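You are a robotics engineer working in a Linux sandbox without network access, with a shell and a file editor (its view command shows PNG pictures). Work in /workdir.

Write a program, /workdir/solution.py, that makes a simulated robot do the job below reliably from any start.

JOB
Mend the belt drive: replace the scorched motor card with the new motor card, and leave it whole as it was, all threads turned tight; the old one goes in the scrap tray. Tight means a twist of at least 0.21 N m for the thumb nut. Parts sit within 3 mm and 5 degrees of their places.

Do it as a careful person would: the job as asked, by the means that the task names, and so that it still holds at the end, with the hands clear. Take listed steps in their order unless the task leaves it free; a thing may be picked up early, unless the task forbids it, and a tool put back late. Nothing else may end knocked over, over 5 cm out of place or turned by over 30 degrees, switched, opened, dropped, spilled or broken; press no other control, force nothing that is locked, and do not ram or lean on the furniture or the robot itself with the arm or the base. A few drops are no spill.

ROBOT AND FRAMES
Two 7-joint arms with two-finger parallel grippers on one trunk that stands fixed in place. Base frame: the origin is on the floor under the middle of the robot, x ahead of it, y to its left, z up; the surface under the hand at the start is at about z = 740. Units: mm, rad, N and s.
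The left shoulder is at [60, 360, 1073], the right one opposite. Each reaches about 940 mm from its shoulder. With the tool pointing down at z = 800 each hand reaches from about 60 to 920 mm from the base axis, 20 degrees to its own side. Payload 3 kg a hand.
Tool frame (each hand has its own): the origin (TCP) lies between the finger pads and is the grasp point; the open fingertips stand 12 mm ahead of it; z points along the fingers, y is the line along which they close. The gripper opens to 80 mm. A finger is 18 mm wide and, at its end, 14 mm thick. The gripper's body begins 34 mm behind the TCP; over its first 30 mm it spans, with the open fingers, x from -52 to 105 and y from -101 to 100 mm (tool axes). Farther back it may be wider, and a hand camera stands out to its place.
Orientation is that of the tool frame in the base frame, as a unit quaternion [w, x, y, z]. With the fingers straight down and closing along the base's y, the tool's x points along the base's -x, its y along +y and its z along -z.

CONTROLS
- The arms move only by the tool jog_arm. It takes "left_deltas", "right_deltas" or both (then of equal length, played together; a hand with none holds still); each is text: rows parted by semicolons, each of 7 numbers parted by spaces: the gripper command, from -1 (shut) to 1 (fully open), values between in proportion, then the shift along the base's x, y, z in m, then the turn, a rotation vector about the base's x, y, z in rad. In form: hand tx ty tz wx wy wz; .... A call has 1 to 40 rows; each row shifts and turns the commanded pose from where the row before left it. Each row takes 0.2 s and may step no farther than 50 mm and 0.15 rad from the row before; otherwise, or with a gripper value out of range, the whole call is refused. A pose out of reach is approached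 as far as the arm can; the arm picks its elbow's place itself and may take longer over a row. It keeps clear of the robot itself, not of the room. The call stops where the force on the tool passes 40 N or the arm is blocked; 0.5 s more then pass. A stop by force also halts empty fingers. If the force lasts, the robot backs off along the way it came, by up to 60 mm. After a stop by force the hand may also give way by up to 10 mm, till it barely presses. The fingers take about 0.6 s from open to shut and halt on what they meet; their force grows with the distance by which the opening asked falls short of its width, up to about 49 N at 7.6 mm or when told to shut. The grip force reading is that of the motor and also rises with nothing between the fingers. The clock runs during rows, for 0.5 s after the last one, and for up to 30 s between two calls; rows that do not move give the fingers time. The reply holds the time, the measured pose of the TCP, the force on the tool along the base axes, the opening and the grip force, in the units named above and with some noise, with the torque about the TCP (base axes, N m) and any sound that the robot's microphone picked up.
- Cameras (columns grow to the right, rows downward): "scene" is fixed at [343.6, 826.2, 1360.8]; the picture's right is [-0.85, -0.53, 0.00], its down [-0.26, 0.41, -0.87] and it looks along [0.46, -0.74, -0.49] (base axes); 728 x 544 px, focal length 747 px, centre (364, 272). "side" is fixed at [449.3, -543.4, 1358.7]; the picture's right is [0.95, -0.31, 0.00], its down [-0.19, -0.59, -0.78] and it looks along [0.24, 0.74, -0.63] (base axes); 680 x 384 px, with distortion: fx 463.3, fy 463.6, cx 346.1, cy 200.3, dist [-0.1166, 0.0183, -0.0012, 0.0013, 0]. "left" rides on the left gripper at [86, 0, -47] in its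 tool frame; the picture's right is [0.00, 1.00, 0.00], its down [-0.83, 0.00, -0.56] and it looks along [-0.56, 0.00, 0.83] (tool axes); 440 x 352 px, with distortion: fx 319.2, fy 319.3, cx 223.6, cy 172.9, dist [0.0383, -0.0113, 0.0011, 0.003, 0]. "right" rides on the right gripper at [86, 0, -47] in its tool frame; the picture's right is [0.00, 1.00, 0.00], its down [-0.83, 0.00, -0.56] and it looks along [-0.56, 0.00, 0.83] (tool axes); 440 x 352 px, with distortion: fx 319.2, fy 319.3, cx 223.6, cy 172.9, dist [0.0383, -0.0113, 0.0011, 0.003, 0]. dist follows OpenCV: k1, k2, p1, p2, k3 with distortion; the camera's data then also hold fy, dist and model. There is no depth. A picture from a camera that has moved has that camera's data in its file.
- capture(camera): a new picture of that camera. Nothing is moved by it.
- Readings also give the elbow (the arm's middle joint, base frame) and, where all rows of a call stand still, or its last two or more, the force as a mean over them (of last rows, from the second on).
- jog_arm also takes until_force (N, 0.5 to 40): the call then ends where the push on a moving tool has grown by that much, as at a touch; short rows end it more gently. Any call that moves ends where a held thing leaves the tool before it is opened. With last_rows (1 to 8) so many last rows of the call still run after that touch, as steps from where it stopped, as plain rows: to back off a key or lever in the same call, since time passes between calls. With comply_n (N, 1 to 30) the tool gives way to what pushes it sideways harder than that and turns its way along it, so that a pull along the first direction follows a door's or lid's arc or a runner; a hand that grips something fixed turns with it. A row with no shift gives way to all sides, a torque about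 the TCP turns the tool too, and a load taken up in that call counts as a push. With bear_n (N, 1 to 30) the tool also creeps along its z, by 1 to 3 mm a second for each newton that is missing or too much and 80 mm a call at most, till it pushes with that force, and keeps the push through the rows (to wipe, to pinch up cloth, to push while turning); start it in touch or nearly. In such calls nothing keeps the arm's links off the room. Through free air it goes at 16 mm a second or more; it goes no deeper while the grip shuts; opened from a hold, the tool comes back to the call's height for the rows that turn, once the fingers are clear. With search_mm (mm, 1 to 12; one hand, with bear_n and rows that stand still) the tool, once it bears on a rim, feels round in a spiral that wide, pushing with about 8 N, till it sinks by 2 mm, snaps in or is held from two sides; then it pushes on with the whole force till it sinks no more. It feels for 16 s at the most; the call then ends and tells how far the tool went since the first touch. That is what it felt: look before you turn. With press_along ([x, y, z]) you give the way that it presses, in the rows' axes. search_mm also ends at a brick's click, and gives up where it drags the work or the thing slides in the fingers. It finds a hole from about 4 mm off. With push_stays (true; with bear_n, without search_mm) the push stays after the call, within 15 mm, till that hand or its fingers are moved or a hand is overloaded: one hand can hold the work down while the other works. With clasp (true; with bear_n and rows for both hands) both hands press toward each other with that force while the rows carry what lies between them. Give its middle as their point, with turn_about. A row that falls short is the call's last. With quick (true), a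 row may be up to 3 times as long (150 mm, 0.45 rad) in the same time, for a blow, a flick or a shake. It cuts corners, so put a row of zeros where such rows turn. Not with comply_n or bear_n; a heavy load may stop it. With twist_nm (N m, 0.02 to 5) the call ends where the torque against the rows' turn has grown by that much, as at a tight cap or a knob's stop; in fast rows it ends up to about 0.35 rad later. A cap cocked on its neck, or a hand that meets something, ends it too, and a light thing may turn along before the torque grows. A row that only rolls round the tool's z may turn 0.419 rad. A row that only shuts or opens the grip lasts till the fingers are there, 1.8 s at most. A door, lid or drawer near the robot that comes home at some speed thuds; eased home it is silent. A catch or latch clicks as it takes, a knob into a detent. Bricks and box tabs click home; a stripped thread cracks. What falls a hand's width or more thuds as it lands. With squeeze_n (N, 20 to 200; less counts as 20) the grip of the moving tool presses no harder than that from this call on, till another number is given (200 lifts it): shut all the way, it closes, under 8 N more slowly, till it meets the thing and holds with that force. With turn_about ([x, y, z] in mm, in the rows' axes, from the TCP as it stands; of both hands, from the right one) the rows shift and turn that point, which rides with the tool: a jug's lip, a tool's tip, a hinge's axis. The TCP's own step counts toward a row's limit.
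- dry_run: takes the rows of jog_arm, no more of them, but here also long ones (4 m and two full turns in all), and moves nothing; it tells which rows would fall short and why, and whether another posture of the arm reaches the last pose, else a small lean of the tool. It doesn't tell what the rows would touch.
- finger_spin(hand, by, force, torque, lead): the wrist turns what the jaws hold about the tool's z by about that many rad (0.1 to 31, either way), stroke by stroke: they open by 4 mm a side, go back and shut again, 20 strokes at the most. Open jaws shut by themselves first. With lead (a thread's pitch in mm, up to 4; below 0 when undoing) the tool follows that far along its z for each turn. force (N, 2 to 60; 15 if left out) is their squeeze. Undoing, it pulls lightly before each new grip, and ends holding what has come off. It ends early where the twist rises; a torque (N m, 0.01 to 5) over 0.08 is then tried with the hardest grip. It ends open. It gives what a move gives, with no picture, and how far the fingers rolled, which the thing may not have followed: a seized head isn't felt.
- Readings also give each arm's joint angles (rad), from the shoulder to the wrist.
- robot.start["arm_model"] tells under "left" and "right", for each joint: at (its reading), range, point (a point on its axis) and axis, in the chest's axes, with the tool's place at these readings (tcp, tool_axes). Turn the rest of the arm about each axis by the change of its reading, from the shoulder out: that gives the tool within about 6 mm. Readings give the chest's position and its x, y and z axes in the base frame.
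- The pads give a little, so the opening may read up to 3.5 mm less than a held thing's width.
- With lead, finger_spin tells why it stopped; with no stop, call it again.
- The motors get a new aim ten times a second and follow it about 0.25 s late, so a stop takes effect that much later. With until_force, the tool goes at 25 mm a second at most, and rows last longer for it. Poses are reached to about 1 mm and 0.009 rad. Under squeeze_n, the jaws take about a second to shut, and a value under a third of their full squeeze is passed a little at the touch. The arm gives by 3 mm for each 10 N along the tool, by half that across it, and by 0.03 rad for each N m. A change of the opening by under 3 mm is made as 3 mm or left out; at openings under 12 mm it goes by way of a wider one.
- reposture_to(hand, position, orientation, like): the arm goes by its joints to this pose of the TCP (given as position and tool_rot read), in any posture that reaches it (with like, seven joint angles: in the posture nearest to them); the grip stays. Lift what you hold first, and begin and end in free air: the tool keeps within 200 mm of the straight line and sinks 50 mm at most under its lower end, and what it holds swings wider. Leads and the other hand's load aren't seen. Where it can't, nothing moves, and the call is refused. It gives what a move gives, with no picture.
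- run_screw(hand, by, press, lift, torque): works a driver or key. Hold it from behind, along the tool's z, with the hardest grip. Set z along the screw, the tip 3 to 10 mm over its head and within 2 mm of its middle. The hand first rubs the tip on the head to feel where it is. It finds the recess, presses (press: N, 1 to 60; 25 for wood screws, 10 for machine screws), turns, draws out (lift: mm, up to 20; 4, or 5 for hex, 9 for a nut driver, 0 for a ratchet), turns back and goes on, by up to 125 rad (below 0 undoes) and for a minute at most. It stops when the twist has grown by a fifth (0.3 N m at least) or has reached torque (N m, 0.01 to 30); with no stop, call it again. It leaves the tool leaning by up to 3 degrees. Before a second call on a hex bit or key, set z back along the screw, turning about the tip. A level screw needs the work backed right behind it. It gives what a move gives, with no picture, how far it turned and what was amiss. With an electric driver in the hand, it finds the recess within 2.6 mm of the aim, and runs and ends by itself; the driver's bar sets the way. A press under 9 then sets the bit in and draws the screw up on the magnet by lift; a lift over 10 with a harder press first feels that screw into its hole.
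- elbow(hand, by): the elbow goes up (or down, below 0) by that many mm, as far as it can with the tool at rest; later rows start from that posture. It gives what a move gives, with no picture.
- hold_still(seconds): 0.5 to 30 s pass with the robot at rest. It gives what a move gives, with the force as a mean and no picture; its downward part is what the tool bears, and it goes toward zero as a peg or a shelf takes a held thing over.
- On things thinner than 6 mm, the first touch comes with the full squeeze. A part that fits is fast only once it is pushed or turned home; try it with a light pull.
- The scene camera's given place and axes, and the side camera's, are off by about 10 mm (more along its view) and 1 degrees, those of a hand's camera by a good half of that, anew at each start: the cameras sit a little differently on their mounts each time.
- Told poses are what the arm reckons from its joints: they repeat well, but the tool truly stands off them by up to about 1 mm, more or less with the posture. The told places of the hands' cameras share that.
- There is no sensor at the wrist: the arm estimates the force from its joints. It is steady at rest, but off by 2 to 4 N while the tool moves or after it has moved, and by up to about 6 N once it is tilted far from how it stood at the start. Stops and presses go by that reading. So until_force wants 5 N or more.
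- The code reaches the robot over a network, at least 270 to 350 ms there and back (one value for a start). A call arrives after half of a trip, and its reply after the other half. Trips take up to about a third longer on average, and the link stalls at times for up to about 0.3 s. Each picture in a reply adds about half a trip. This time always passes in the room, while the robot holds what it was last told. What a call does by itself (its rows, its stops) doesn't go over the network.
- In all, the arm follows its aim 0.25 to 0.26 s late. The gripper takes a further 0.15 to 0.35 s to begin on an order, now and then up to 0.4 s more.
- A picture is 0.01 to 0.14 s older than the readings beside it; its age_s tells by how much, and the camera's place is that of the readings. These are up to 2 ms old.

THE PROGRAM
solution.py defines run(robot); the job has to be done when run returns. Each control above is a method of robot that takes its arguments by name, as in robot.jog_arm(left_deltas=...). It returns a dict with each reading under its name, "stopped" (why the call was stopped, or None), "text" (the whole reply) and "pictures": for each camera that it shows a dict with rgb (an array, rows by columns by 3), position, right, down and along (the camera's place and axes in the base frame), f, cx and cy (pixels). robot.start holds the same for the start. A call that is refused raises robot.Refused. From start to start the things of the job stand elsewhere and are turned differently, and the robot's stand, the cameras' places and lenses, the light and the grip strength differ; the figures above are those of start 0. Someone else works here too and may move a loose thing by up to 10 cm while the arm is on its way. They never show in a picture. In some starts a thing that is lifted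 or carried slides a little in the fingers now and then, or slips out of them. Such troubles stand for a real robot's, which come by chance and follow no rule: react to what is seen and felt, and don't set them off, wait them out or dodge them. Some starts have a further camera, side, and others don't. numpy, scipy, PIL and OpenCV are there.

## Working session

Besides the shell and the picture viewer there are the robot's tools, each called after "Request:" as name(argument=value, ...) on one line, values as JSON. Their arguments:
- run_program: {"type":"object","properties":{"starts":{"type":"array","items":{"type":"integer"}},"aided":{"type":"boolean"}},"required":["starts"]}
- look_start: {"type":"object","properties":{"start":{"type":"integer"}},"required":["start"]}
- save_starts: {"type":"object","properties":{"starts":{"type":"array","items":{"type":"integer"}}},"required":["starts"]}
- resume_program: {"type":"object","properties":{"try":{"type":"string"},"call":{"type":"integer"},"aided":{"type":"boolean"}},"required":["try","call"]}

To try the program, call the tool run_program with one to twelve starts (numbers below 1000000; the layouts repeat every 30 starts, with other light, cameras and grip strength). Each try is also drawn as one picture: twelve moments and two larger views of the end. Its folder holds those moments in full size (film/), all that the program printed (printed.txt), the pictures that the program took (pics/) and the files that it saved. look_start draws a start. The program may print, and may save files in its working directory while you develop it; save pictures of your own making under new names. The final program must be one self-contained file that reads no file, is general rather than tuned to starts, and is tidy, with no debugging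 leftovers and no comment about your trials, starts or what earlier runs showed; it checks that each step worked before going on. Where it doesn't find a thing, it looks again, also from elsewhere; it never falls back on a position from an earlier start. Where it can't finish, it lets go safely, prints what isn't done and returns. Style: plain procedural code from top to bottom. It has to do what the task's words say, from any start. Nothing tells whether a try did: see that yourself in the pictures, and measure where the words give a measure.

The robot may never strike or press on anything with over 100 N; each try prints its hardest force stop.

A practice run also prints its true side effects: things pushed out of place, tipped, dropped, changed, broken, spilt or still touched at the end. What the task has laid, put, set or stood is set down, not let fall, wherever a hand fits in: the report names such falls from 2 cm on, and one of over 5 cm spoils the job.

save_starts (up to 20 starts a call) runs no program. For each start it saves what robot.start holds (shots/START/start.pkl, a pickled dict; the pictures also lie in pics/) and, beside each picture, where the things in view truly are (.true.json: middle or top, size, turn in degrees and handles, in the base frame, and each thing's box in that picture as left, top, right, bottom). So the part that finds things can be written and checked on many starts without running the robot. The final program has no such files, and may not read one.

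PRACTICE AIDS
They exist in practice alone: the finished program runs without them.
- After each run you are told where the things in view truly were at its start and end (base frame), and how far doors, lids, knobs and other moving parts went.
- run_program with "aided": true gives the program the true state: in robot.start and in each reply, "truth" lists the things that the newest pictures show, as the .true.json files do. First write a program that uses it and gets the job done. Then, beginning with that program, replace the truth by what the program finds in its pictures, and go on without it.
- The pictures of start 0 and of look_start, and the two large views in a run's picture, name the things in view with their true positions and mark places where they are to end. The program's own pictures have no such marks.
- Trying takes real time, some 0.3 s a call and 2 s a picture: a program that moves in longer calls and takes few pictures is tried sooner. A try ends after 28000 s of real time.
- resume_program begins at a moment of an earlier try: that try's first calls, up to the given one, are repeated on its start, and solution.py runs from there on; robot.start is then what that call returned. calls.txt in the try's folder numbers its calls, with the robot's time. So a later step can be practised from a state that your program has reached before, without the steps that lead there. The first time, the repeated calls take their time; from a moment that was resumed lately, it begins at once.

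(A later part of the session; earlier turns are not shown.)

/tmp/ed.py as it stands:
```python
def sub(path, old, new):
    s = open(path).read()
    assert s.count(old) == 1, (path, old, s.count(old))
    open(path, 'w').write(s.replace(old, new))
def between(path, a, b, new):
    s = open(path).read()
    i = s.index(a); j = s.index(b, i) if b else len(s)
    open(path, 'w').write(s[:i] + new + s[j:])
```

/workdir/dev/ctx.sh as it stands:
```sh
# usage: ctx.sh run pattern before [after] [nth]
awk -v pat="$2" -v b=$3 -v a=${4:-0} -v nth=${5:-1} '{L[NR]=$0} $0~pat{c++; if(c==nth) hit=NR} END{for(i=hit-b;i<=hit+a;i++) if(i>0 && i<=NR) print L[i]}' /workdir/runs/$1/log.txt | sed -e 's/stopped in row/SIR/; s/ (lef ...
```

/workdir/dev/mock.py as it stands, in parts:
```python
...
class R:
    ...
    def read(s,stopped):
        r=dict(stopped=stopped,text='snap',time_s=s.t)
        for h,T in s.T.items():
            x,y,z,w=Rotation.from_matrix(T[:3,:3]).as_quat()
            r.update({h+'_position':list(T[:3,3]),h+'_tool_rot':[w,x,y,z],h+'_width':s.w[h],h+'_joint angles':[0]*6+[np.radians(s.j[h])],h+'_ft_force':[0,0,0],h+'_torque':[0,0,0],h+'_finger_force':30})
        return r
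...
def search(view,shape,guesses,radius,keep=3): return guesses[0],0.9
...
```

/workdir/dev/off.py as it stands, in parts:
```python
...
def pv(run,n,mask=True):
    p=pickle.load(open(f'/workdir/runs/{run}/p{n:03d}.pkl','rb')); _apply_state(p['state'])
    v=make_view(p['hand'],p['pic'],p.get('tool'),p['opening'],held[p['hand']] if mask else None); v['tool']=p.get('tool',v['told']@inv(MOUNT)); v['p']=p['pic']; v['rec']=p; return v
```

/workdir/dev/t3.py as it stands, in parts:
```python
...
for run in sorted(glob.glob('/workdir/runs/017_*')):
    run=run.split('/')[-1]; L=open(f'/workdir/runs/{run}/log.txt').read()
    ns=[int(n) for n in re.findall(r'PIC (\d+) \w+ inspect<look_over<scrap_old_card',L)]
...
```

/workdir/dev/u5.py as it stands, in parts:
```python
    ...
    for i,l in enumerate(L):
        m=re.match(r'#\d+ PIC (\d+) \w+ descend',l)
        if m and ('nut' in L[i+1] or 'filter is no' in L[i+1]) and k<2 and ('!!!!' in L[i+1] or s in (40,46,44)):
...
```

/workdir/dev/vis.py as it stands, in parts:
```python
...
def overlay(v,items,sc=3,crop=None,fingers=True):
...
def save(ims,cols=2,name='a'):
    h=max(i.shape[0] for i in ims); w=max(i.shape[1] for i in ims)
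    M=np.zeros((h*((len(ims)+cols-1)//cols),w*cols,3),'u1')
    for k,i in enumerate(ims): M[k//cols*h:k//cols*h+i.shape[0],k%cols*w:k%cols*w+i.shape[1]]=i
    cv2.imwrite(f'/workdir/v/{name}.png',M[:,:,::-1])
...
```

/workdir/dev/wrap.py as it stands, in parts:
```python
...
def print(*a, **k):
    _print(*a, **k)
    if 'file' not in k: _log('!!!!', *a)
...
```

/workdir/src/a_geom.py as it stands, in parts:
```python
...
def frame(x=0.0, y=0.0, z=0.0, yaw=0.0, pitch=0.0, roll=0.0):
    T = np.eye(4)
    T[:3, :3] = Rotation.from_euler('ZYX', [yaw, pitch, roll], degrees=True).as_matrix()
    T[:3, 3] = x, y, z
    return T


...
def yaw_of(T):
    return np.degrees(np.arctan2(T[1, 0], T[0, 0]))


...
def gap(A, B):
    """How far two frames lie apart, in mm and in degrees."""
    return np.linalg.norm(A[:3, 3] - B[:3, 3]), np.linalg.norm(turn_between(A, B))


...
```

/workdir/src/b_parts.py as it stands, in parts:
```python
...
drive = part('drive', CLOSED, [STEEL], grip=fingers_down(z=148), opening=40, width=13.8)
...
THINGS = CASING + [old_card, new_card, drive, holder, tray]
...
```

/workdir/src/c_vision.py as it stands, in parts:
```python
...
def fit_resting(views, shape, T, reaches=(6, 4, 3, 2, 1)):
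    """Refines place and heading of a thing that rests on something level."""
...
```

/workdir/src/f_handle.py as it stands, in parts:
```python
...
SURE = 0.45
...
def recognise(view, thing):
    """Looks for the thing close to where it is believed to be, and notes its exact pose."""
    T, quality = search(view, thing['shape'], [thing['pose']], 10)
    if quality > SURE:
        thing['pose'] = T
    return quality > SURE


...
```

View /workdir/runs/027_start49/film.png

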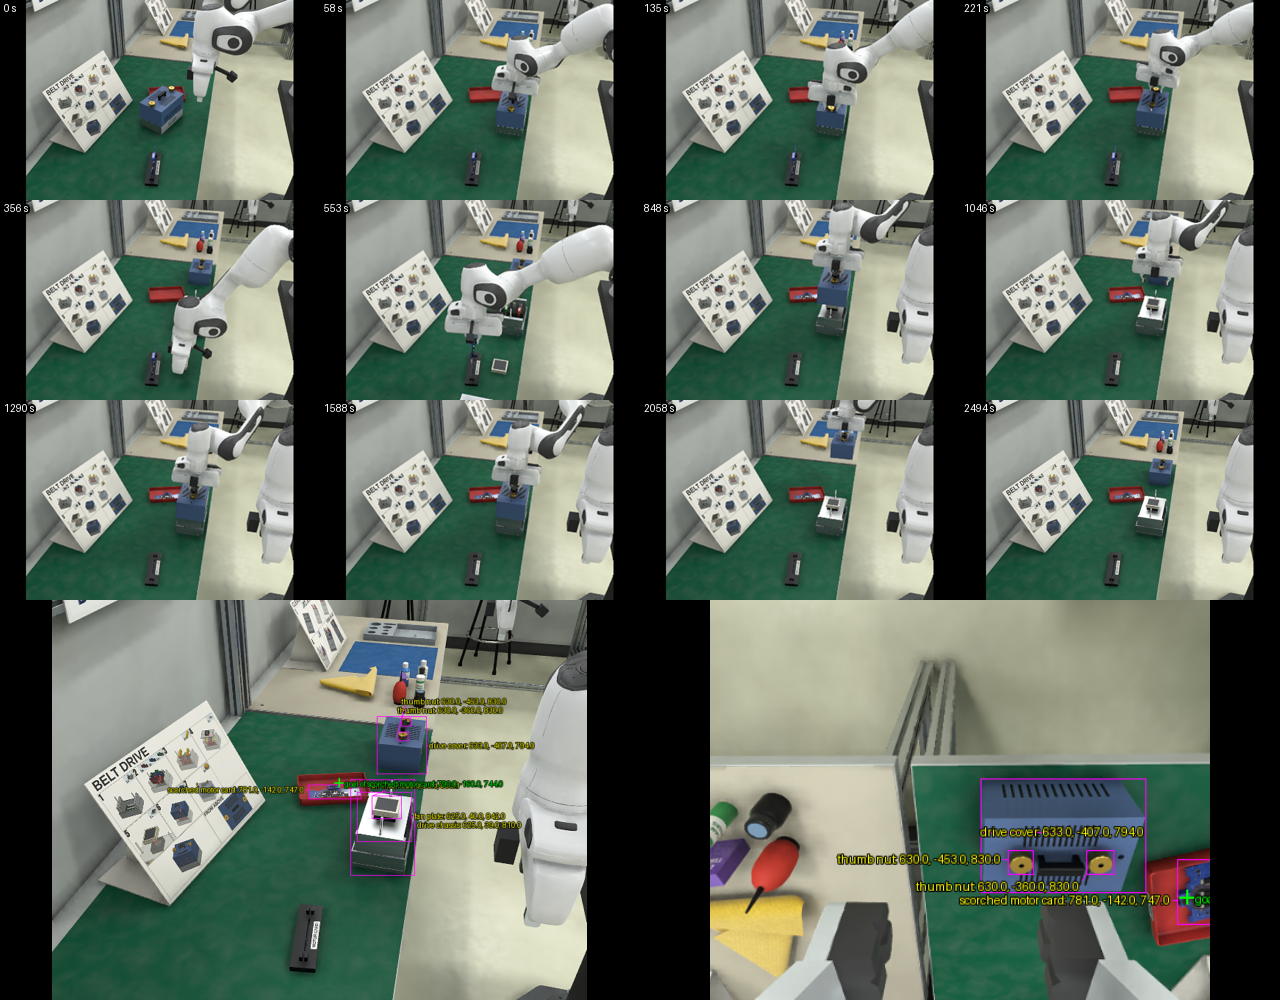

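```bash
cd /workdir; grep -A1 "recognise drive" runs/027_start49/log.txt | grep -v TRUE | grep -v "^--" | cut -c1-130; cat src/c_vision.py; cat dev/off.py
```

```text
   recognise drive True (768.0 49.9 740.0|-113.0 0.0 0.0) edge 0.94 like 0.79 share 0.77
   recognise drive True (624.9 39.0 740.0|-90.9 0.0 0.0) edge 0.94 like 0.77 share 1.00
   recognise drive True (624.4 38.9 740.0|-90.9 0.0 0.0) edge 0.83 like 0.75 share 1.00
   recognise drive True (625.7 39.3 740.0|-91.3 0.0 0.0) edge 0.92 like 0.79 share 0.25
   recognise drive True (624.7 37.9 740.0|-90.7 0.0 0.0) edge 0.96 like 0.55 share 0.72
   recognise drive True (624.9 39.2 740.0|-91.6 0.0 0.0) edge 0.83 like 0.96 share 0.78
   recognise drive True (625.4 38.7 740.0|-91.7 0.0 0.0) edge 0.90 like 0.97 share 0.80
   recognise drive True (624.5 38.2 740.0|-90.8 0.0 0.0) edge 0.70 like 0.58 share 0.85
   recognise drive True (624.5 37.8 740.0|-90.7 0.0 0.0) edge 0.58 like 0.52 share 0.88
   recognise drive True (624.6 37.8 740.0|-90.7 0.0 0.0) edge 0.60 like 0.54 share 0.98
   recognise drive True (624.8 39.0 740.0|-91.5 0.0 0.0) edge 0.66 like 0.61 share 1.00
   recognise drive True (624.7 38.9 740.0|-91.5 0.0 0.0) edge 0.69 like 0.59 share 1.00
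   recognise drive True (624.0 38.1 740.0|-90.6 0.0 0.0) edge 0.61 like 0.48 share 0.87
   recognise drive True (624.2 38.0 740.0|-90.7 0.0 0.0) edge 0.61 like 0.54 share 0.87
   recognise drive True (624.5 38.3 740.0|-90.7 0.0 0.0) edge 0.68 like 0.53 share 0.84
   recognise drive True (624.4 38.3 740.0|-90.7 0.0 0.0) edge 0.69 like 0.59 share 0.85
   recognise drive True (625.4 39.0 740.0|-91.5 0.0 0.0) edge 0.76 like 0.61 share 0.79
   recognise drive True (625.8 38.4 740.0|-92.0 0.0 0.0) edge 0.67 like 0.97 share 0.80
   recognise drive True (625.6 38.2 740.0|-92.0 0.0 0.0) edge 0.72 like 0.98 share 0.80
   recognise drive True (625.8 38.4 740.0|-92.0 0.0 0.0) edge 0.86 like 0.97 share 0.80
   recognise drive True (625.4 42.2 740.0|-90.6 0.0 0.0) edge 0.64 like 0.94 share 0.78
   recognise drive True (624.9 42.6 740.0|-90.6 0.0 0.0) edge 0.59 like 0.95 share 0.76
   recognise drive True (625.2 42.5 740.0|-90.6 0.0 0.0) edge 0.58 like 0.94 share 0.75
   recognise drive True (625.0 42.7 740.0|-90.6 0.0 0.0) edge 0.58 like 0.94 share 0.75
   recognise drive True (625.0 42.9 740.0|-90.7 0.0 0.0) edge 0.57 like 0.94 share 0.74
   recognise drive True (625.0 42.8 740.0|-90.7 0.0 0.0) edge 0.59 like 0.94 share 0.75
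   recognise drive True (625.1 42.6 740.0|-90.6 0.0 0.0) edge 0.58 like 0.94 share 0.75
   recognise drive True (625.2 42.8 740.0|-90.6 0.0 0.0) edge 0.56 like 0.94 share 0.75
# ---------------------------------------------------------------- pictures

MOUNT = np.array([[0, -0.8262, -0.5633, 86.0], [1, 0, 0, 0], [0, -0.5633, 0.8262, -47.0], [0, 0, 0, 1]])
mount_error = {'left': np.eye(4), 'right': np.eye(4)}
calibrated = {'left': False, 'right': False}


def make_view(hand, picture, tool, opening, load=None):
    told = np.eye(4)
    told[:3] = np.c_[picture['right'], picture['down'], picture['along'], picture['position']]
    told[:3, :3] = Rotation.from_matrix(told[:3, :3]).as_matrix()
    rgb = cv2.GaussianBlur(picture['rgb'].astype(np.float32), (0, 0), 0.7)
    return dict(hand=hand, told=told, tool=tool, opening=opening, load=load, rgb=rgb,
                colours=classify(rgb), focal=np.array([picture['f'], picture.get('fy', picture['f'])]),
                centre=np.array([picture['cx'], picture['cy']]), dist=picture.get('dist', np.zeros(5)))


def classify(rgb):
    r, g, b = np.moveaxis(cv2.GaussianBlur(rgb, (0, 0), 0.7) + 4, 2, 0)
    brightest = np.maximum(np.maximum(r, g), b)
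    colours = np.where(brightest < 105, DARK, LIGHT).astype(np.uint8)
    colours[(g > 1.5 * r) & (g > 1.1 * b) & (g > 24)] = GREEN
    colours[(b > 1.3 * r) & (b > 1.05 * g) & (b > 45)] = STEEL
    colours[(b > 2.0 * r) & (b > 1.55 * g) & (b > 45)] = BLUE
    colours[(r > 1.5 * b) & (g > 1.3 * b) & (r > 0.85 * g) & (r > 50)] = YELLOW
    colours[(r > 1.6 * g) & (r > 1.6 * b) & (r > 50)] = RED
    return colours


def camera(view):
    return view['told'] @ mount_error[view['hand']]


def pixels(view, points):
    """Where points, given in the camera's frame, show in the picture."""
    xy = np.clip(points[..., :2] / np.maximum(points[..., 2:], 1.0), -1.6, 1.6)
    x, y = xy[..., 0], xy[..., 1]
    k1, k2, p1, p2, k3 = view['dist']
    r = x * x + y * y
    scale = 1 + r * (k1 + r * (k2 + r * k3))
    bent = np.stack([x * scale + 2 * p1 * x * y + p2 * (r + 2 * x * x),
                     y * scale + 2 * p2 * x * y + p1 * (r + 2 * y * y)], -1)
    return bent * view['focal'] + view['centre']


def on_plane(view, uv, z):
    """The points at height z that these pixels show."""
    flat = (np.asarray(uv, float).reshape(-1, 1, 2) - view['centre']) / view['focal']
    xy = cv2.undistortPoints(flat, np.eye(3), np.asarray(view['dist'], float)).reshape(-1, 2)
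    C = camera(view)
    rays = np.c_[xy, np.ones(len(xy))] @ C[:3, :3].T
    return C[:3, 3] + rays * ((z - C[2, 3]) / np.minimum(rays[:, 2], -1e-3))[:, None]


def in_picture(view, uv, margin=0.0):
    height, width = view['colours'].shape
    return ((uv >= margin) & (uv <= [width - 1 - margin, height - 1 - margin])).all(-1)


def finger_mask(view):
    """The pixels that the hand's own fingers, and the load between them, may cover."""
    key = 'fingers', mount_error[view['hand']].tobytes()
    if key not in view:
        spare = 1.5 if calibrated[view['hand']] else 11.0
        mask = np.zeros(view['colours'].shape, np.uint8)
        to_camera = inv(camera(view)) @ view['tool']
        for side in (-1, 1):
            for thick, wide, back, tip in ((15, 19, -14, 12), (26, 22, -36, -12)):
                corners = box(0, side * (view['opening'] + thick) / 2, wide + 2 * spare, thick + 2 * spare,
                              back, tip + spare, DARK)['corners']
                uv = pixels(view, apply(to_camera, corners))
                cv2.fillConvexPoly(mask, cv2.convexHull(np.round(uv).astype(np.int32)), 1)
        if view['load']:
            load = render(view, view['load']['thing']['shape'], to_camera @ view['load']['grasp']) < 255
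            mask |= cv2.dilate(load.astype(np.uint8), np.ones((15, 15), np.uint8))
        view[key] = mask > 0
    return view[key]


def open_to_view(view, uv, margin=0.0):
    ok = in_picture(view, uv, margin)
    at = np.round(uv[ok]).astype(int)
    ok[ok] = ~finger_mask(view)[at[:, 1], at[:, 0]]
    return ok


# ---------------------------------------------------------------- fitting a model to a picture's edges


def match_edges(view, shape, to_camera, reach):
    """For each edge point of the model in sight, the picture's edge across it within reach (mm)."""
    eye = inv(to_camera)[:3, 3]
    points = shape['points']
    front_a = ((eye - points) * shape['normal_a']).sum(1) > 0
    front_b = ((eye - points) * shape['normal_b']).sum(1) > 0
    rim = front_a != front_b
    index = np.flatnonzero((rim | (front_a & shape['sharp'])) & ~(shape['mark'] & (reach > 3.5)))
    seen = apply(to_camera, points[index])
    index = index[open_to_view(view, pixels(view, seen), 3) & (seen[:, 2] > 15)]
    index = index[~hidden(points[index], eye, shape['solids'])]
    points = points[index]
    seen = apply(to_camera, points)
    uv = pixels(view, seen)
    if len(points) == 0:
        return dict(points=points, across=uv, target=uv, weight=np.zeros(0), span=np.zeros(0), count=0)
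    along = pixels(view, apply(to_camera, points + 0.5 * shape['tangents'][index])) - uv
    along /= np.linalg.norm(along, axis=1)[:, None] + 1e-9
    across = along[:, ::-1] * [1, -1]
    outward = pixels(view, apply(to_camera, points + 0.5 * shape['outward'][index])) - uv
    across *= np.where((across * outward).sum(1) < 0, -1, 1)[:, None]
    span = np.clip(reach * view['focal'][0] / seen[:, 2], 1.5, 30)
    limit = np.ceil(span.max()) + 2.5
    steps = np.arange(-limit, limit + 0.1, 0.5)
    at = (uv[:, None] + steps[:, None] * across[:, None]).astype(np.float32)
    profile = sum(cv2.remap(view['rgb'], at + (slide * along[:, None]).astype(np.float32), None, cv2.INTER_LINEAR,
                            borderMode=cv2.BORDER_REPLICATE) for slide in (-1.2, 0, 1.2)) / 3
    own = cv2.remap(view['colours'], at, None, cv2.INTER_NEAREST) == shape['colour'][index, None]
    change = profile[:, 4:] - profile[:, :-4]
    slope = np.linalg.norm(change, axis=2)
    before, peak, after, steps = slope[:, 2:-4], slope[:, 3:-3], slope[:, 4:-2], steps[5:-5]
    peaks = (peak >= before) & (peak > after) & (peak > 9) & (np.abs(steps) <= span[:, None])
    brighter_outside = change[:, 3:-3].sum(2) > 0
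    peaks &= ~shape['mark'][index, None] | (brighter_outside == (shape['colour'][index, None] == DARK))
    merit = peaks * np.sqrt(peak) * np.exp(-(steps / span[:, None]) ** 2)
    merit *= 1 + rim[index, None] * (own[:, :-10] & ~own[:, 10:])
    best = merit.argmax(1)
    before, peak, after = (a[np.arange(len(best)), best] for a in (before, peak, after))
    offset = steps[best] + 0.25 * (before - after) / np.minimum(before - 2 * peak + after, -1e-3)
    found = peaks.any(1)
    return dict(points=points[found], across=across[found], target=(uv + offset[:, None] * across)[found],
                weight=np.minimum(peak[found] / 40, 1), span=span[found], count=len(points))


def misses(view, match, to_camera):
    return ((pixels(view, apply(to_camera, match['points'])) - match['target']) * match['across']).sum(1)


def solve(views, matches, place, x, sigma, slack=0.6, rounds=3):
    """Robust least squares for x, with a prior of 0 +- sigma; place(view, x) is model to camera."""
    def residuals(x):
        return np.concatenate([misses(v, m, place(v, x)) for v, m in zip(views, matches)])

    weight = np.concatenate([m['weight'] for m in matches])
    tolerance = slack * np.concatenate([m['span'] for m in matches])
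    for _ in range(rounds):
        r = residuals(x)
        J = np.stack([(residuals(x + 0.01 * e) - r) / 0.01 for e in np.eye(len(x))], 1)
        w = 0.5 * weight / (1 + (r / tolerance) ** 2) ** 2
        x = x - np.linalg.solve((J.T * w) @ J + np.diag(sigma ** -2.0), (J.T * w) @ r + x / sigma ** 2)
    return x


def fit(views, shape, place, sigma, reaches=(6, 4, 3, 2, 1), x=None):
    """Returns the fitted x and the share of the model's edges that the pictures then bear out."""
    sigma = np.asarray(sigma, float)
    x = np.zeros(len(sigma)) if x is None else x
    for reach in reaches:
        matches = [match_edges(v, shape, place(v, x), reach) for v in views]
        x = solve(views, matches, place, x, sigma)
    close = sum((np.abs(misses(v, m, place(v, x))) < 1.0).sum() for v, m in zip(views, matches))
    return x, close / max(sum(m['count'] for m in matches), 20)


def fit_resting(views, shape, T, reaches=(6, 4, 3, 2, 1)):
    """Refines place and heading of a thing that rests on something level."""
    def pose(x):
        return frame(T[0, 3] + x[0], T[1, 3] + x[1], T[2, 3], x[2]) @ frame(*-T[:3, 3]) @ T

    x, quality = fit(views, shape, lambda v, x: inv(camera(v)) @ pose(x), [15, 15, 10], reaches)
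    return pose(x), quality


def fit_free(views, shape, T, sigma=(10, 10, 10, 5, 5, 5), reaches=(6, 4, 3, 2, 1)):
    x, quality = fit(views, shape, lambda v, x: inv(camera(v)) @ T @ nudge(x), sigma, reaches)
    return T @ nudge(x), quality


def match_card_ends(view, to_camera):
    """Matches the foot's corner and the tab's shoulder of a card that is seen edge-on, or gives None."""
    points = np.array([[68.5, 0, 0], [16, 0, 57.4]]) * [np.sign(inv(to_camera)[0, 3]), 1, 1]
    uv = pixels(view, apply(to_camera, points))
    rows, columns = np.indices(view['colours'].shape)
    corridor = np.abs(columns - np.interp(rows, uv[:, 1], uv[:, 0])) < 26
    blue = ((view['colours'] == BLUE) & corridor).sum(1)
    bluish = (np.isin(view['colours'], (BLUE, STEEL)) & corridor).sum(1)
    tip, shoulder = np.round(uv[:, 1]).astype(int)
    corners = [r for r in range(max(tip - 40, 4), tip + 40) if bluish[r:r + 12].min() > 1 and not bluish[r - 4:r - 2].any()]
    steps = [(blue[r:r + 4].mean() - blue[r - 4:r].mean(), r) for r in range(shoulder - 60, shoulder + 20)]
    if not corners or max(steps)[0] < 10:
        return None
    uv[:, 1] = corners[0] - 1.5, max(steps)[1] - 0.5
    return dict(points=points, across=np.array([[0, 1], [0, 1]]), target=uv, weight=np.full(2, 4), span=np.full(2, 99))


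def calibrate(views, shape, poses):
    """Finds the camera's true seat on the hand from views of one thing, fitted in each view alone."""
    hand = views[0]['hand']
    matches = [match_edges(v, shape, inv(camera(v)) @ T, 1) for v, T in zip(views, poses)]
    middle = np.mean([T[:3, 3] for T in poses], 0)
    start = frame(middle[0], middle[1], TABLE, yaw_of(poses[0]))

    def pose(x):
        return start @ frame(x[6], x[7], x[8], x[9])

    def place(view, x):
        return inv(view['told'] @ nudge(x[:6])) @ pose(x)

    sigma = np.array([8, 8, 8, 1, 1, 1, 30, 30, HEIGHT_DOUBT, 5.0])
    x = solve(views, matches, place, np.zeros(10), sigma, 100, 4)
    x = solve(views, matches, place, x, sigma, 2, 4)
    x, quality = fit(views, shape, place, sigma, (1.5, 1), x)
    mount_error[hand] = nudge(x[:6])
    return pose(x), quality


# ---------------------------------------------------------------- searching a picture for a model


def render(view, shape, to_camera, scale=1.0):
    """The colours that the model would show, 255 where it is not."""
    height, width = view['colours'].shape
    canvas = np.full((int(height * scale), int(width * scale)), 255, np.uint8)
    eye = inv(to_camera)[:3, 3]
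    for s in sorted(shape['solids'], key=lambda s: s['corners'][:, 2].mean() * np.sign(eye[2])):
        seen = apply(to_camera, s['corners'])
        if seen[:, 2].min() > 5 and not (s['flat'] and eye[2] < s['corners'][0, 2]):
            hull = cv2.convexHull(np.round(pixels(view, seen) * scale * 8).astype(np.int32))
            cv2.fillConvexPoly(canvas, hull, int(s['colour']), shift=3)
    return canvas


LIKENESS = np.array([  # rows: the colour expected; columns: the colour seen
    [0, 0, 0, 0, 0, 0, 0, 0],
    [0, 1, 0, 0, 0, .3, 0, 0],
    [0, -1, 1, .4, -1, .1, -.5, -1],
    [0, -1, .5, 1, -.5, .2, -.3, -1],
    [0, -.4, -1, -1, 1, 0, .3, 0],
    [0, -.6, -.3, -.3, -1, 1, 0, -1],
    [0, -.6, -.6, -1, -.3, .2, 1, -1],
    [0, -1, -1, -1, -.5, -.3, -.5, 1]], np.float32)


def likeness(view, shape, T):
    """How well the picture's colours bear out the model there (1 at best), and how much of it is in sight."""
    canvas = render(view, shape, inv(camera(view)) @ T)
    inside = (canvas < 255) & ~finger_mask(view)
    if inside.sum() < 30:
        return -1.0, 0.0
    outline = cv2.convexHull(pixels(view, apply(inv(camera(view)) @ T, shape['corners'])).astype(np.float32))
    seen = np.zeros(canvas.shape, np.uint8)
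    cv2.fillConvexPoly(seen, outline.astype(np.int32), 1)
    share = (seen & ~finger_mask(view)).sum() / max(cv2.contourArea(outline), 1)
    return LIKENESS[canvas[inside], view['colours'][inside]].mean(), min(share, 1.0)


def slide_model(view, shape, T, radius, scale):
    """Slides the model's picture by up to radius (mm); returns the best score and the pose that goes with it."""
    to_camera = inv(camera(view)) @ T
    canvas = render(view, shape, to_camera, scale)
    if (canvas < 255).sum() < 12:
        return -1.0, T
    middle = shape['corners'].mean(0)
    seen = apply(to_camera, middle)
    pad = int(min(radius * view['focal'][0] * scale / seen[2], 60)) + 1
    rim = (cv2.dilate((canvas < 255).astype(np.uint8), np.ones((7, 7), np.uint8)) > 0) & (canvas == 255)
    left, top, width, height = cv2.boundingRect((rim | (canvas < 255)).astype(np.uint8))
    colours = np.where(finger_mask(view), OTHER, view['colours']).astype(np.uint8)
    colours = cv2.resize(colours, canvas.shape[::-1], interpolation=cv2.INTER_NEAREST)
    colours = np.pad(colours, pad)[top:top + height + 2 * pad, left:left + width + 2 * pad]
    canvas, rim = (a[top:top + height, left:left + width] for a in (canvas, rim))
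    shown = [c for c in np.unique(canvas) if c < 255]
    areas = np.array([(canvas == c).sum() for c in shown])
    score = 0.4 * cv2.matchTemplate(LIKENESS[GREEN][colours], (rim / max(rim.sum(), 1)).astype(np.float32),
                                    cv2.TM_CCORR)
    for c, area, part in zip(shown, areas, np.sqrt(areas) / np.sqrt(areas).sum()):
        score += cv2.matchTemplate(LIKENESS[c][colours], (canvas == c).astype(np.float32), cv2.TM_CCORR) * part / area
    row, column = np.unravel_index(score.argmax(), score.shape)
    middle = apply(T, middle)
    there = on_plane(view, pixels(view, seen) + (np.array([column, row]) - pad) / scale, middle[2])[0]
    return score.max(), moved(T, *(there - middle))


def search(view, shape, guesses, radius, keep=3):
    """The best of the guessed poses of a resting thing, slid into place and fitted: (pose, quality)."""
    size = np.ptp(shape['corners'], axis=0).max()
    tried = []
    for T in guesses:
        distance = np.linalg.norm(T[:3, 3] - camera(view)[:3, 3])
        scale = min(1.0, 90 * distance / (size * view['focal'][0]))
        tried.append((*slide_model(view, shape, T, radius, scale), scale))
    best = None, -1.0
    for _, T, scale in sorted(tried, key=lambda t: -t[0])[:keep]:
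        T = slide_model(view, shape, T, radius / 2, scale)[1]
        T, quality = fit_resting([view], shape, T)
        alike, share = likeness(view, shape, T)
        quality = np.sqrt(quality * max(alike, 0)) * min(1.0, share / 0.3)
        if quality > best[1]:
            best = T, quality
    return best


def blobs(view, wanted, z, least_area, most_area=np.inf):
    """Middles (at height z) of the patches of the wanted colours whose area (mm2) lies in these bounds."""
    mask = (np.isin(view['colours'], wanted) & ~finger_mask(view)).astype(np.uint8)
    mask = cv2.morphologyEx(mask, cv2.MORPH_CLOSE, np.ones((5, 5), np.uint8))
    mask = cv2.morphologyEx(mask, cv2.MORPH_OPEN, np.ones((3, 3), np.uint8))
    _, _, stats, centres = cv2.connectedComponentsWithStats(mask)
    found = []
    for area, centre in sorted(zip(stats[1:, 4], centres[1:]), key=lambda b: -b[0]):
        point = on_plane(view, centre, z)[0]
        if least_area < area * (np.linalg.norm(point - camera(view)[:3, 3]) / view['focal'][0]) ** 2 < most_area:
            found.append(point)
    return found


exec(open('/workdir/dev/s4.py').read())
_w=open('/workdir/dev/wrap.py').read(); exec(_w[_w.index('def _apply_state'):_w.index('def _restore')])
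def st(run,k): _apply_state(pickle.load(open(f'/workdir/runs/{run}/state{k:02d}.pkl','rb')))
def pv(run,n,mask=True):
    p=pickle.load(open(f'/workdir/runs/{run}/p{n:03d}.pkl','rb')); _apply_state(p['state'])
    v=make_view(p['hand'],p['pic'],p.get('tool'),p['opening'],held[p['hand']] if mask else None); v['tool']=p.get('tool',v['told']@inv(MOUNT)); v['p']=p['pic']; v['rec']=p; return v
```

```bash
cd /workdir; cat > dev/t9.py <<'EOF'
exec(open('/workdir/dev/off.py').read())
ims=[]
for n in (78,):
    v=pv('027_start49',n)
    for T in (frame(625.4,42.2,740,-90.6),frame(625.5,38.6,740,-91.7)):
        ims.append(overlay(v,[(drive['shape'],T)],2))
        print(fit_resting([v],drive['shape'],T,(1.5,1))[1], fit_resting([v],drive['shape'],T,(1.5,1))[0][:3,3], yaw_of(fit_resting([v],drive['shape'],T,(1.5,1))[0]))
save(ims,2)
EOF
python dev/t9.py
```

```text
0.6452442159383034 [625.37  42.22 740.  ] -90.58294868842495
0.8302872062663186 [625.33  37.39 740.  ] -90.6045914843224
```

View /workdir/v/a.png

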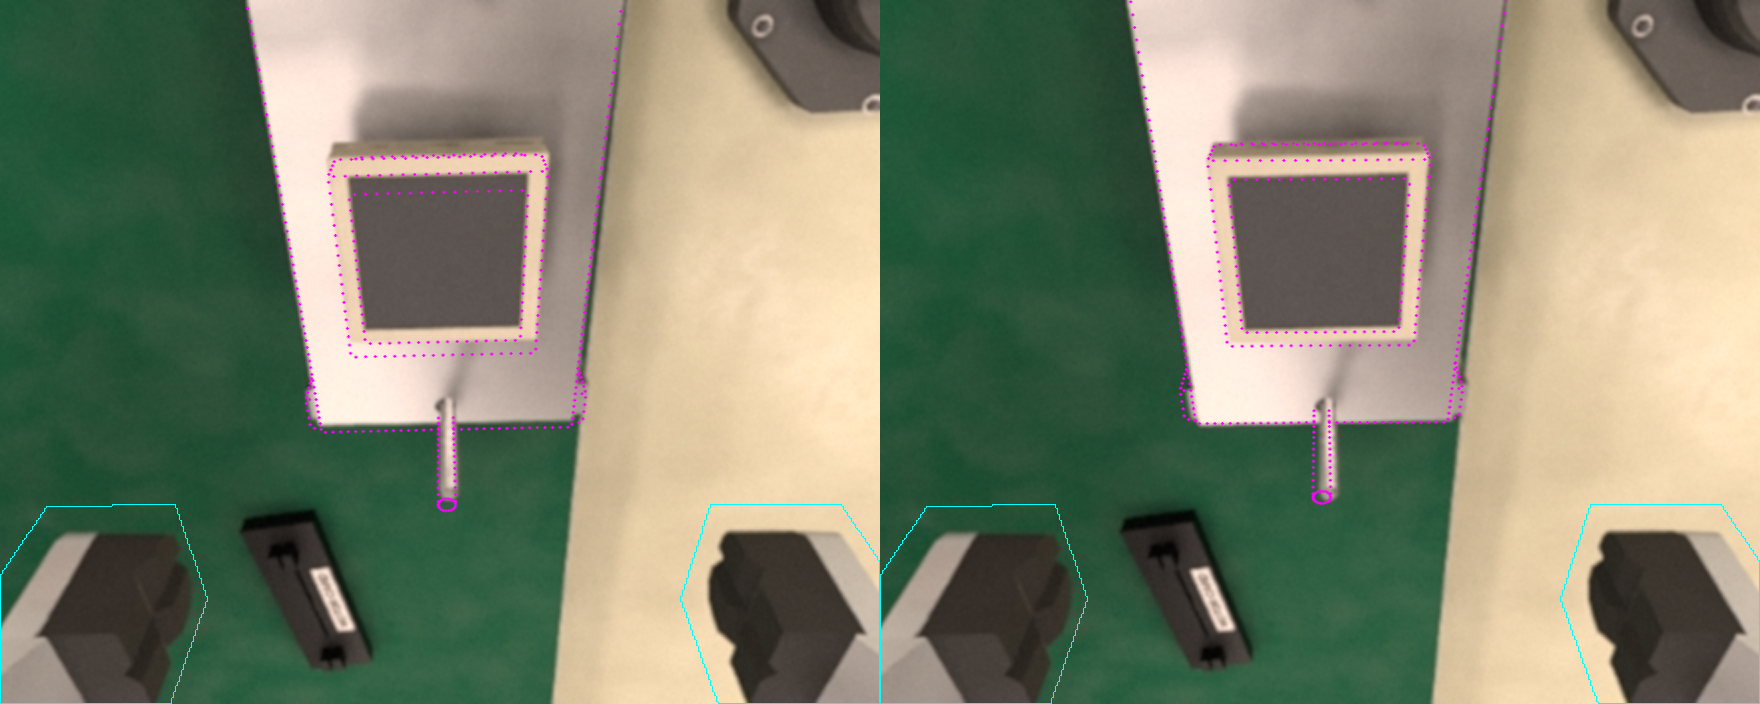

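```bash
cd /workdir; cat > dev/t10.py <<'EOF'
exec(open('/workdir/dev/off.py').read())
import re,time
def polish(view, shape, T):
    starts = [T @ frame(*shift) for shift in ((0, 0), (4, 0), (-4, 0), (0, 4), (0, -4))]
    return [fit_resting([view], shape, S, (2, 1.5, 1)) for S in starts]
n_all=0; t0=time.time()
for run in sys.argv[1:]:
    L=open(f'runs/{run}/log.txt').read().split('\n'); seen=0
    for i,l in enumerate(L):
        m=re.match(r'#\d+ PIC (\d+) ',l)
        if m and L[i+1].startswith('   recognise') and ' True ' in L[i+1]:
            n=int(m.group(1))
            if n>110: break
            name=L[i+1][13:L[i+1].index(' True')]
            x,y,z,yaw=map(float,re.search(r'\(([-\d.]+) ([-\d.]+) ([-\d.]+)\|([-\d.]+)',L[i+1]).groups())
            v=pv(run,n)
            th=min((t for t in THINGS if t['name']==name and t['pose'] is not None),key=lambda t:np.hypot(*(t['pose'][:2,3]-[x,y])))
            T=frame(x,y,z,yaw)
            r=polish(v,th['shape'],T); n_all+=1
            B,q=max(r,key=lambda s:s[1])
            d=gap(B,T)
            if d[0]>0.8 or (d[1]>0.6 and 'nut' not in name):
                tr=[L[j] for j in (i+2,i+3) if 'TRUE' in L[j]]
                print(run[4:],n,name,(x,y,yaw),'%.2f ->'%r[0][1],B[:2,3].round(1),round(yaw_of(B),1),'%.2f'%q,l.split()[-1][:26],[re.search(r'\[(.*?)\] (\S+)',t).groups() for t in tr])
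print(n_all,time.time()-t0)
EOF
(python dev/t10.py 027_start43 027_start44 027_start47 027_start48 027_start49 > /tmp/a.txt &  python dev/t10.py 027_start55 027_start56 027_start57 027_start58 > /tmp/b.txt; wait); cat /tmp/a.txt /tmp/b.txt | cut -c1-230
```

```text
start49 78 drive (625.4, 42.2, -90.6) 0.65 -> [625.3  37.4] -90.5 0.83 inspect<fetch<refit [('625.0, 39.0, 810.0', '-91.0')]
start49 102 drive (624.9, 42.6, -90.6) 0.60 -> [624.8  38.5] -90.6 0.80 inspect<fetch<refit [('625.0, 39.0, 810.0', '-91.0')]
239 43.24496531486511
201 35.23147225379944
```

```bash
cd /workdir; grep -n "STEP\|!!!!" runs/027_start56/log.txt | cut -c1-120 | tail -8; grep -n "40 N\|force on the tool passed\|back" runs/027_start56/log.txt | cut -c1-330 | head
```

```text
520:==== STEP 17 refit cover t=853 call=341
563:==== STEP 18 refit_nut  t=909 call=367
677:==== STEP 19 refit_nut  t=1097 call=442
793:==== STEP 20 return_holder  t=1288 call=519
823:!!!! Setback: the card holder is not back in its place.
860:!!!! Setback: the card holder is not back in its place.
890:==== STEP 21 return_drive  t=1423 call=583
913:==== STEP 22 withdraw  t=1460 call=599
85:#60 144/230 l wind_back<undo_nut<park [672.3, 156.9, 885.6] y-216 l0 e -0.1 0.2 0.4|0.2 -0.1 -0.5 F 0 1 1 Tz 0.13 w 41.9 0.1 j-7 33 28 -184 
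87:#62 153/251 l wind_back<undo_nut<park [672.4, 156.5, 885.6] y-203 l0 e 0.2 -0.5 -0.8|0.0 -0.5 -0.5 F 1 1 -0 Tz 0.21 w 42.2 0.0 j-5 33 25 -172 
89:#64 161/272 l wind_back<undo_nut<park [672.5, 157.2, 884.8] y-201 l0 e 0.4 0.9 -1.7|-0.0 -0.1 -0.5 F 1 1 1 Tz 0.1 w 41.6 0.2 j-5 33 25 -171 
91:#66 170/292 l wind_back<undo_nut<park [672.6, 157.0, 886.9] y-200 l1 e 0.6 0.5 -1.0|-0.1 0.3 -0.5 F 2 1 1 Tz 0.17 w 41.6 0.1 j-6 33 26 -171 
93:#68 178/306 l wind_back<undo_nut<park [672.4, 157.5, 886.3] y-201 l0 e 0.2 0.5 -1.4|-0.0 -0.2 -0.8 F 1 1 1 Tz 0.17 w 41.6 0.0 j-6 32 26 -170 
95:#70 186/321 l wind_back<undo_nut<park [672.0, 156.9, 889.5] y-201 l1 e -0.1 0.2 -0.5|0.2 -0.3 -0.7 F 1 2 -1 Tz 0.08 w 41.6 0.2 j-4 32 25 -171 
97:#72 195/335 l wind_back<undo_nut<park [672.6, 157.1, 889.1] y-201 l0 e 0.4 -0.2 -0.9|0.1 -0.2 -0.6 F -0 2 -1 Tz 0.12 w 41.9 0.1 j-4 32 25 -171 
99:#74 203/349 l wind_back<undo_nut<park [672.2, 156.7, 890.3] y-201 l0 e 0.0 0.2 -0.9|-0.2 -0.1 -0.6 F 2 3 -0 Tz 0.11 w 41.9 0.1 j-5 32 26 -172 
123:#92 244/407 l wind_back<undo_nut<park [670.9, 3.4, 885.0] y-227 l0 e -0.4 0.4 0.5|-0.4 0.1 -0.6 F 1 1 0 Tz 0.16 w 41.9 0.1 j7 44 30 -184 
125:#94 253/431 l wind_back<undo_nut<park [671.6, 2.5, 884.5] y-214 l1 e -0.1 -0.6 -0.7|0.3 -0.3 -0.6 F -0 2 1 Tz 0.2 w 41.6 0.1 j10 43 26 -171 
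```

```bash
cd /workdir; cat > /tmp/p1.py <<'EOF'
exec(open('/tmp/ed.py').read())
sub('src/f_handle.py', '''    if quality > SURE:
        thing['pose'] = T
    return quality > SURE
''', '''    if quality > SURE:  # parallel edges can lock a fit a few mm off, so it is tried again from all sides
        starts = [T @ frame(*shift) for shift in ((0, 0), (4, 0), (-4, 0), (0, 4), (0, -4))]
        fits = [fit_resting([view], thing['shape'], S, (2, 1.5, 1)) for S in starts]
        thing['pose'] = max([(fits[0][0], fits[0][1] + 0.03)] + fits, key=lambda fitted: fitted[1])[0]
    return quality > SURE
''')
EOF
python /tmp/p1.py; sed -n '793,890p' runs/027_start56/log.txt | cut -c1-250 | grep -v "travel"; sh dev/ctx.sh 027_start56 'STEP 2 ' 0 24 1 170 | grep -v travel
```

```text
==== STEP 20 return_holder  t=1288 call=519
#521 PIC 106 left inspect<look_over<return_holder
   recognise card holder True (834.5 262.8 740.0|-110.4 0.0 0.0) edge 0.90 like 0.86 share 1.00
     TRUE card holder [835.0, 263.0, 752.0] -110.0 0 [740.0, 764.0]
#523 1300/2239 l feel<return_holder [785.5, 280.7, 754.2] y-20 l20 e -0.6 0.1 1.3|0.0 0.1 -0.0 F 1 -1 1 Tz 0.08 w 79.5 0.1 j-2 53 8 -16 ['stopped in row 16 (left hand): FORCE, as far along as t']
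#524 1302/2241 l go<return_holder [786.6, 281.5, 757.7] y-20 l20 e 1.1 0.8 0.5|-0.0 -0.1 0.0 F 1 1 1 Tz 0.01 w 79.5 0.0 j-2 53 8 -16 
#525 1304/2244 l return_holder [802.7, 279.4, 757.4] y-20 l20 e -76.6 11.0 -0.3|-0.1 0.0 0.4 F 1 2 1 Tz -0.02 w 79.5 0.0 j-1 55 8 -16 ['stopped in row 6 (left hand): FORCE, as far along as th']
#526 1306/2246 l go<return_holder [792.7, 280.3, 786.8] y-20 l20 e -0.6 -0.4 -0.6|0.0 0.1 -0.0 F 2 -0 2 Tz 0.01 w 79.5 0.0 j-2 50 9 -16 
#528 PIC 107 left inspect<look_over<return_holder
   recognise card holder True (837.6 261.9 740.0|-110.3 0.0 0.0) edge 0.90 like 0.89 share 1.00
     TRUE card holder [838.0, 262.0, 752.0] -110.0 0 [740.0, 764.0]
#530 1316/2259 l feel<return_holder [788.5, 280.1, 754.2] y-20 l20 e 0.6 0.4 1.3|0.2 -0.0 0.2 F -0 -0 3 Tz 0.22 w 79.5 0.1 j-1 54 8 -16 
#531 1318/2260 l return_holder [790.8, 279.6, 753.9] y-20 l20 e -88.5 11.2 -0.3|-0.0 0.2 0.3 F 3 -1 1 Tz -0.01 w 79.5 0.1 j-1 54 8 -16 ['stopped in row 3 (left hand): the force on the tool passed its limit at 40 N (the readings are from after the sto
#532 1320/2262 l go<return_holder [782.1, 281.4, 784.1] y-20 l20 e 0.4 0.6 0.2|-0.2 -0.1 0.1 F 2 0 -1 Tz 0.03 w 79.5 0.2 j-2 49 9 -16 
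#534 PIC 108 left inspect<look_over<return_holder
   recognise card holder True (838.0 261.8 740.0|-110.3 0.0 0.0) edge 0.90 like 0.87 share 1.00
     TRUE card holder [838.0, 262.0, 752.0] -110.0 0 [740.0, 764.0]
#536 1330/2273 l feel<return_holder [789.3, 280.2, 754.2] y-20 l20 e -0.3 0.2 1.3|0.1 -0.0 0.1 F 1 1 4 Tz 0.09 w 79.5 0.0 j-2 54 8 -16 
#537 1332/2274 l return_holder [793.8, 280.1, 754.2] y-20 l20 e -85.5 11.7 0.0|0.1 0.1 0.1 F -0 1 -0 Tz 0.17 w 79.5 0.1 j-1 54 8 -16 ['stopped in row 3 (left hand): the force on the tool passed its limit at 40 N (the readings are from after the stop)
#538 1334/2276 l go<return_holder [784.9, 280.7, 784.1] y-20 l20 e 0.2 -0.6 -0.1|-0.1 -0.1 -0.0 F 1 0 0 Tz 0.12 w 79.5 0.1 j-2 49 9 -16 
#540 PIC 109 left inspect<look_over<return_holder
   recognise card holder True (837.8 261.7 740.0|-110.3 0.0 0.0) edge 0.90 like 0.87 share 1.00
     TRUE card holder [838.0, 262.0, 752.0] -110.0 0 [740.0, 764.0]
!!!! Setback: the card holder is not back in its place.
#542 PIC 110 left inspect<look_over<return_holder
   recognise card holder True (837.8 261.8 740.0|-110.3 0.0 0.0) edge 0.90 like 0.85 share 1.00
     TRUE card holder [838.0, 262.0, 752.0] -110.0 0 [740.0, 764.0]
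#544 1346/2290 l feel<return_holder [788.6, 280.2, 754.1] y-20 l20 e 0.2 0.1 1.2|0.0 0.0 0.0 F 0 0 5 Tz 0.17 w 79.5 0.0 j-2 54 8 -17 
#545 1348/2292 l return_holder [790.2, 279.8, 754.1] y-20 l20 e -89.1 11.4 0.0|-0.0 -0.1 -0.1 F -1 0 2 Tz 0.21 w 79.5 0.2 j-2 54 8 -17 ['stopped in row 3 (left hand): the force on the tool passed its limit at 40 N (the readings are from after the sto
#546 1350/2294 l go<return_holder [781.7, 281.4, 784.1] y-20 l20 e 0.6 0.4 0.0|-0.0 -0.1 0.1 F 0 2 -0 Tz -0.06 w 79.5 0.1 j-2 49 9 -16 
#548 PIC 111 left inspect<look_over<return_holder
   recognise card holder True (837.7 261.9 740.0|-110.3 0.0 0.0) edge 0.90 like 0.85 share 1.00
     TRUE card holder [838.0, 262.0, 752.0] -110.0 0 [740.0, 764.0]
#550 PIC 112 left inspect<look_over<return_holder
   recognise card holder True (837.8 261.9 740.0|-110.3 0.0 0.0) edge 0.90 like 0.85 share 1.00
     TRUE card holder [838.0, 262.0, 752.0] -110.0 0 [740.0, 764.0]
#552 1362/2308 l feel<return_holder [788.3, 280.0, 754.1] y-20 l20 e 0.3 0.5 1.2|-0.2 0.0 -0.2 F -1 1 4 Tz 0.1 w 79.5 0.1 j-2 54 8 -16 
#553 1364/2309 l return_holder [790.5, 279.8, 754.0] y-20 l20 e -88.8 11.4 -0.1|-0.1 -0.1 0.0 F 1 1 2 Tz 0.02 w 79.9 0.0 j-2 54 8 -16 ['stopped in row 3 (left hand): the force on the tool passed its limit at 40 N (the readings are from after the stop
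#554 1365/2311 l go<return_holder [781.4, 280.6, 783.7] y-20 l20 e -0.0 -0.4 -0.3|0.1 -0.0 0.0 F 2 1 0 Tz 0.2 w 79.5 0.2 j-2 49 9 -16 
#556 PIC 113 left inspect<look_over<return_holder
   recognise card holder True (837.9 261.7 740.0|-110.3 0.0 0.0) edge 0.90 like 0.86 share 1.00
     TRUE card holder [838.0, 262.0, 752.0] -110.0 0 [740.0, 764.0]
#558 PIC 114 left inspect<look_over<return_holder
   recognise card holder True (837.6 262.1 740.0|-110.3 0.0 0.0) edge 0.90 like 0.86 share 1.00
     TRUE card holder [838.0, 262.0, 752.0] -110.0 0 [740.0, 764.0]
#560 1378/2325 l feel<return_holder [788.9, 280.1, 754.0] y-20 l20 e -0.1 0.5 1.1|0.2 -0.0 0.0 F -1 3 4 Tz 0.05 w 79.5 0.0 j-1 54 8 -16 
#561 1380/2327 l return_holder [801.4, 278.3, 753.9] y-20 l20 e -77.9 9.9 -0.1|0.0 0.2 0.6 F 0 1 2 Tz 0.16 w 79.5 0.1 j-1 55 8 -15 ['stopped in row 5 (left hand): the force on the tool passed its limit at 40 N (the readings are from after the stop); 
#562 1382/2329 l go<return_holder [792.7, 279.9, 783.7] y-20 l20 e 0.4 0.4 -0.2|0.1 -0.0 0.0 F 0 0 0 Tz 0.18 w 79.5 0.1 j-1 50 8 -15 
#564 PIC 115 left inspect<look_over<return_holder
   recognise card holder True (837.5 261.9 740.0|-110.3 0.0 0.0) edge 0.90 like 0.86 share 1.00
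     TRUE card holder [838.0, 262.0, 752.0] -110.0 0 [740.0, 764.0]
!!!! Setback: the card holder is not back in its place.
#566 PIC 116 left inspect<look_over<return_holder
   recognise card holder True (837.7 261.9 740.0|-110.3 0.0 0.0) edge 0.90 like 0.86 share 1.00
     TRUE card holder [838.0, 262.0, 752.0] -110.0 0 [740.0, 764.0]
#568 1394/2344 l feel<return_holder [789.0, 279.8, 754.1] y-20 l20 e 0.3 0.0 1.2|-0.0 -0.1 0.1 F 0 2 4 Tz 0.08 w 79.5 0.1 j-1 54 8 -16 
#569 1395/2346 l return_holder [789.7, 279.8, 754.2] y-20 l20 e -89.6 11.4 0.1|-0.1 -0.1 0.0 F -1 1 2 Tz 0.14 w 79.5 0.1 j-2 54 8 -16 ['stopped in row 3 (left hand): the force on the tool passed its limit at 40 N (the readings are from after the stop
#570 1397/2348 l go<return_holder [780.3, 280.9, 784.3] y-20 l20 e -0.3 -0.1 0.1|-0.0 -0.1 0.0 F 1 1 -0 Tz -0.09 w 79.5 0.1 j-2 48 9 -16 
#572 PIC 117 left inspect<look_over<return_holder
   recognise card holder True (837.6 262.0 740.0|-110.3 0.0 0.0) edge 0.90 like 0.85 share 1.00
     TRUE card holder [838.0, 262.0, 752.0] -110.0 0 [740.0, 764.0]
#574 PIC 118 left inspect<look_over<return_holder
   recognise card holder True (837.7 262.3 740.0|-110.3 0.0 0.0) edge 0.90 like 0.85 share 1.00
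     TRUE card holder [838.0, 262.0, 752.0] -110.0 0 [740.0, 764.0]
#576 1410/2362 l feel<return_holder [788.7, 279.9, 754.3] y-20 l20 e 0.6 -0.3 1.4|-0.1 0.0 -0.0 F 1 2 2 Tz 0.11 w 79.5 0.2 j-1 54 8 -16 ['stopped in row 16 (left hand): the force on the tool passed its limit at 40 N (the readings are from after the s
#577 1411/2364 l go<return_holder [788.5, 279.9, 757.8] y-20 l20 e -0.2 0.0 0.5|0.1 -0.0 0.0 F -0 2 2 Tz 0.17 w 79.5 0.2 j-1 53 8 -16 
#578 1416/2370 l return_holder [878.9, 268.9, 757.5] y-20 l20 e -0.4 0.5 -0.3|-0.1 0.1 -0.1 F 0 1 -0 Tz 0.03 w 79.5 0.0 j1 70 8 -16 
#579 1418/2373 l go<return_holder [870.1, 270.2, 787.0] y-20 l20 e 0.3 0.1 -0.5|-0.0 -0.1 0.0 F 1 1 0 Tz -0.08 w 79.5 0.2 j0 63 8 -16 
#581 PIC 119 left inspect<look_over<return_holder
   recognise card holder True (906.4 238.3 740.0|-110.8 0.0 0.0) edge 0.90 like 0.89 share 1.00
     TRUE card holder [907.0, 238.0, 752.0] -111.0 0 [740.0, 764.0]
#583 PIC 120 left inspect<look_over<return_holder
   recognise card holder True (906.5 238.1 740.0|-110.8 0.0 0.0) edge 0.90 like 0.89 share 1.00
     TRUE card holder [907.0, 238.0, 752.0] -111.0 0 [740.0, 764.0]
==== STEP 21 return_drive  t=1423 call=583
==== STEP 2 fetch_holder  t=93 call=39
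#42 PIC 14 left inspect<look_over<fetch_holder
   recognise card holder True (913.0 255.1 740.0|-109.9 0.0 0.0) edge 0.89 like 0.79 share 1.00
     TRUE card holder [913.0, 255.0, 752.0] -110.0 0 [740.0, 764.0]
#44 l go<settle<fetch_holder [911.0, 255.0, 840.8] y-20 l25 e -0.1 -0.7 0.6|-0.0 -0.2 0.2 F -1 1 1 Tz 0.19 w 53.8 0.1 j-16 
#45 l feel<fetch_holder [911.4, 255.3, 820.3] y-20 l25 e 0.4 0.3 0.1|0.0 -0.0 -0.0 F -1 2 1 Tz -0.02 w 53.8 0.0 j-17 
#46 l set_jaws<fetch_holder [911.4, 255.3, 820.2] y-20 l25 e 0.0 0.0 -0.1|0.0 0.0 0.0 F -1 2 1 Tz -0.02 w 31.0 40.5 j-17 
#47 l go<fetch_holder [831.9, 262.7, 820.3] y-20 l25 e 0.5 0.1 0.1|0.2 -0.1 -0.2 F 2 3 0 Tz 0.14 w 31.0 39.8 j-18 
#48 l set_jaws<fetch_holder [830.8, 262.5, 820.5] y-20 l25 e -1.1 -0.2 0.2|0.0 0.0 0.0 F 0 1 2 Tz 0.13 w 54.1 0.0 j-18 
#49 l go<fetch_holder [830.9, 262.8, 850.5] y-20 l25 e 0.1 0.3 0.0|-0.0 -0.0 0.0 F 0 1 -1 Tz 0.08 w 54.1 0.0 j-17 
#52 PIC 15 left inspect<look_over<fetch_holder
   recognise card holder True (833.9 262.2 740.0|-110.4 0.0 0.0) edge 0.86 like 0.72 share 1.00
     TRUE card holder [835.0, 263.0, 752.0] -110.0 0 [740.0, 764.0]
==== STEP 3 allot_parking  t=125 call=52
#54 PIC 16 left allot_parking
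==== STEP 4 park thumb nut t=128 call=54
#56 PIC 17 left inspect<reach_for<undo_nut
   recognise drive True (672.0 80.1 740.0|-90.3 0.0 0.0) edge 0.93 like 0.75 share 1.00
```

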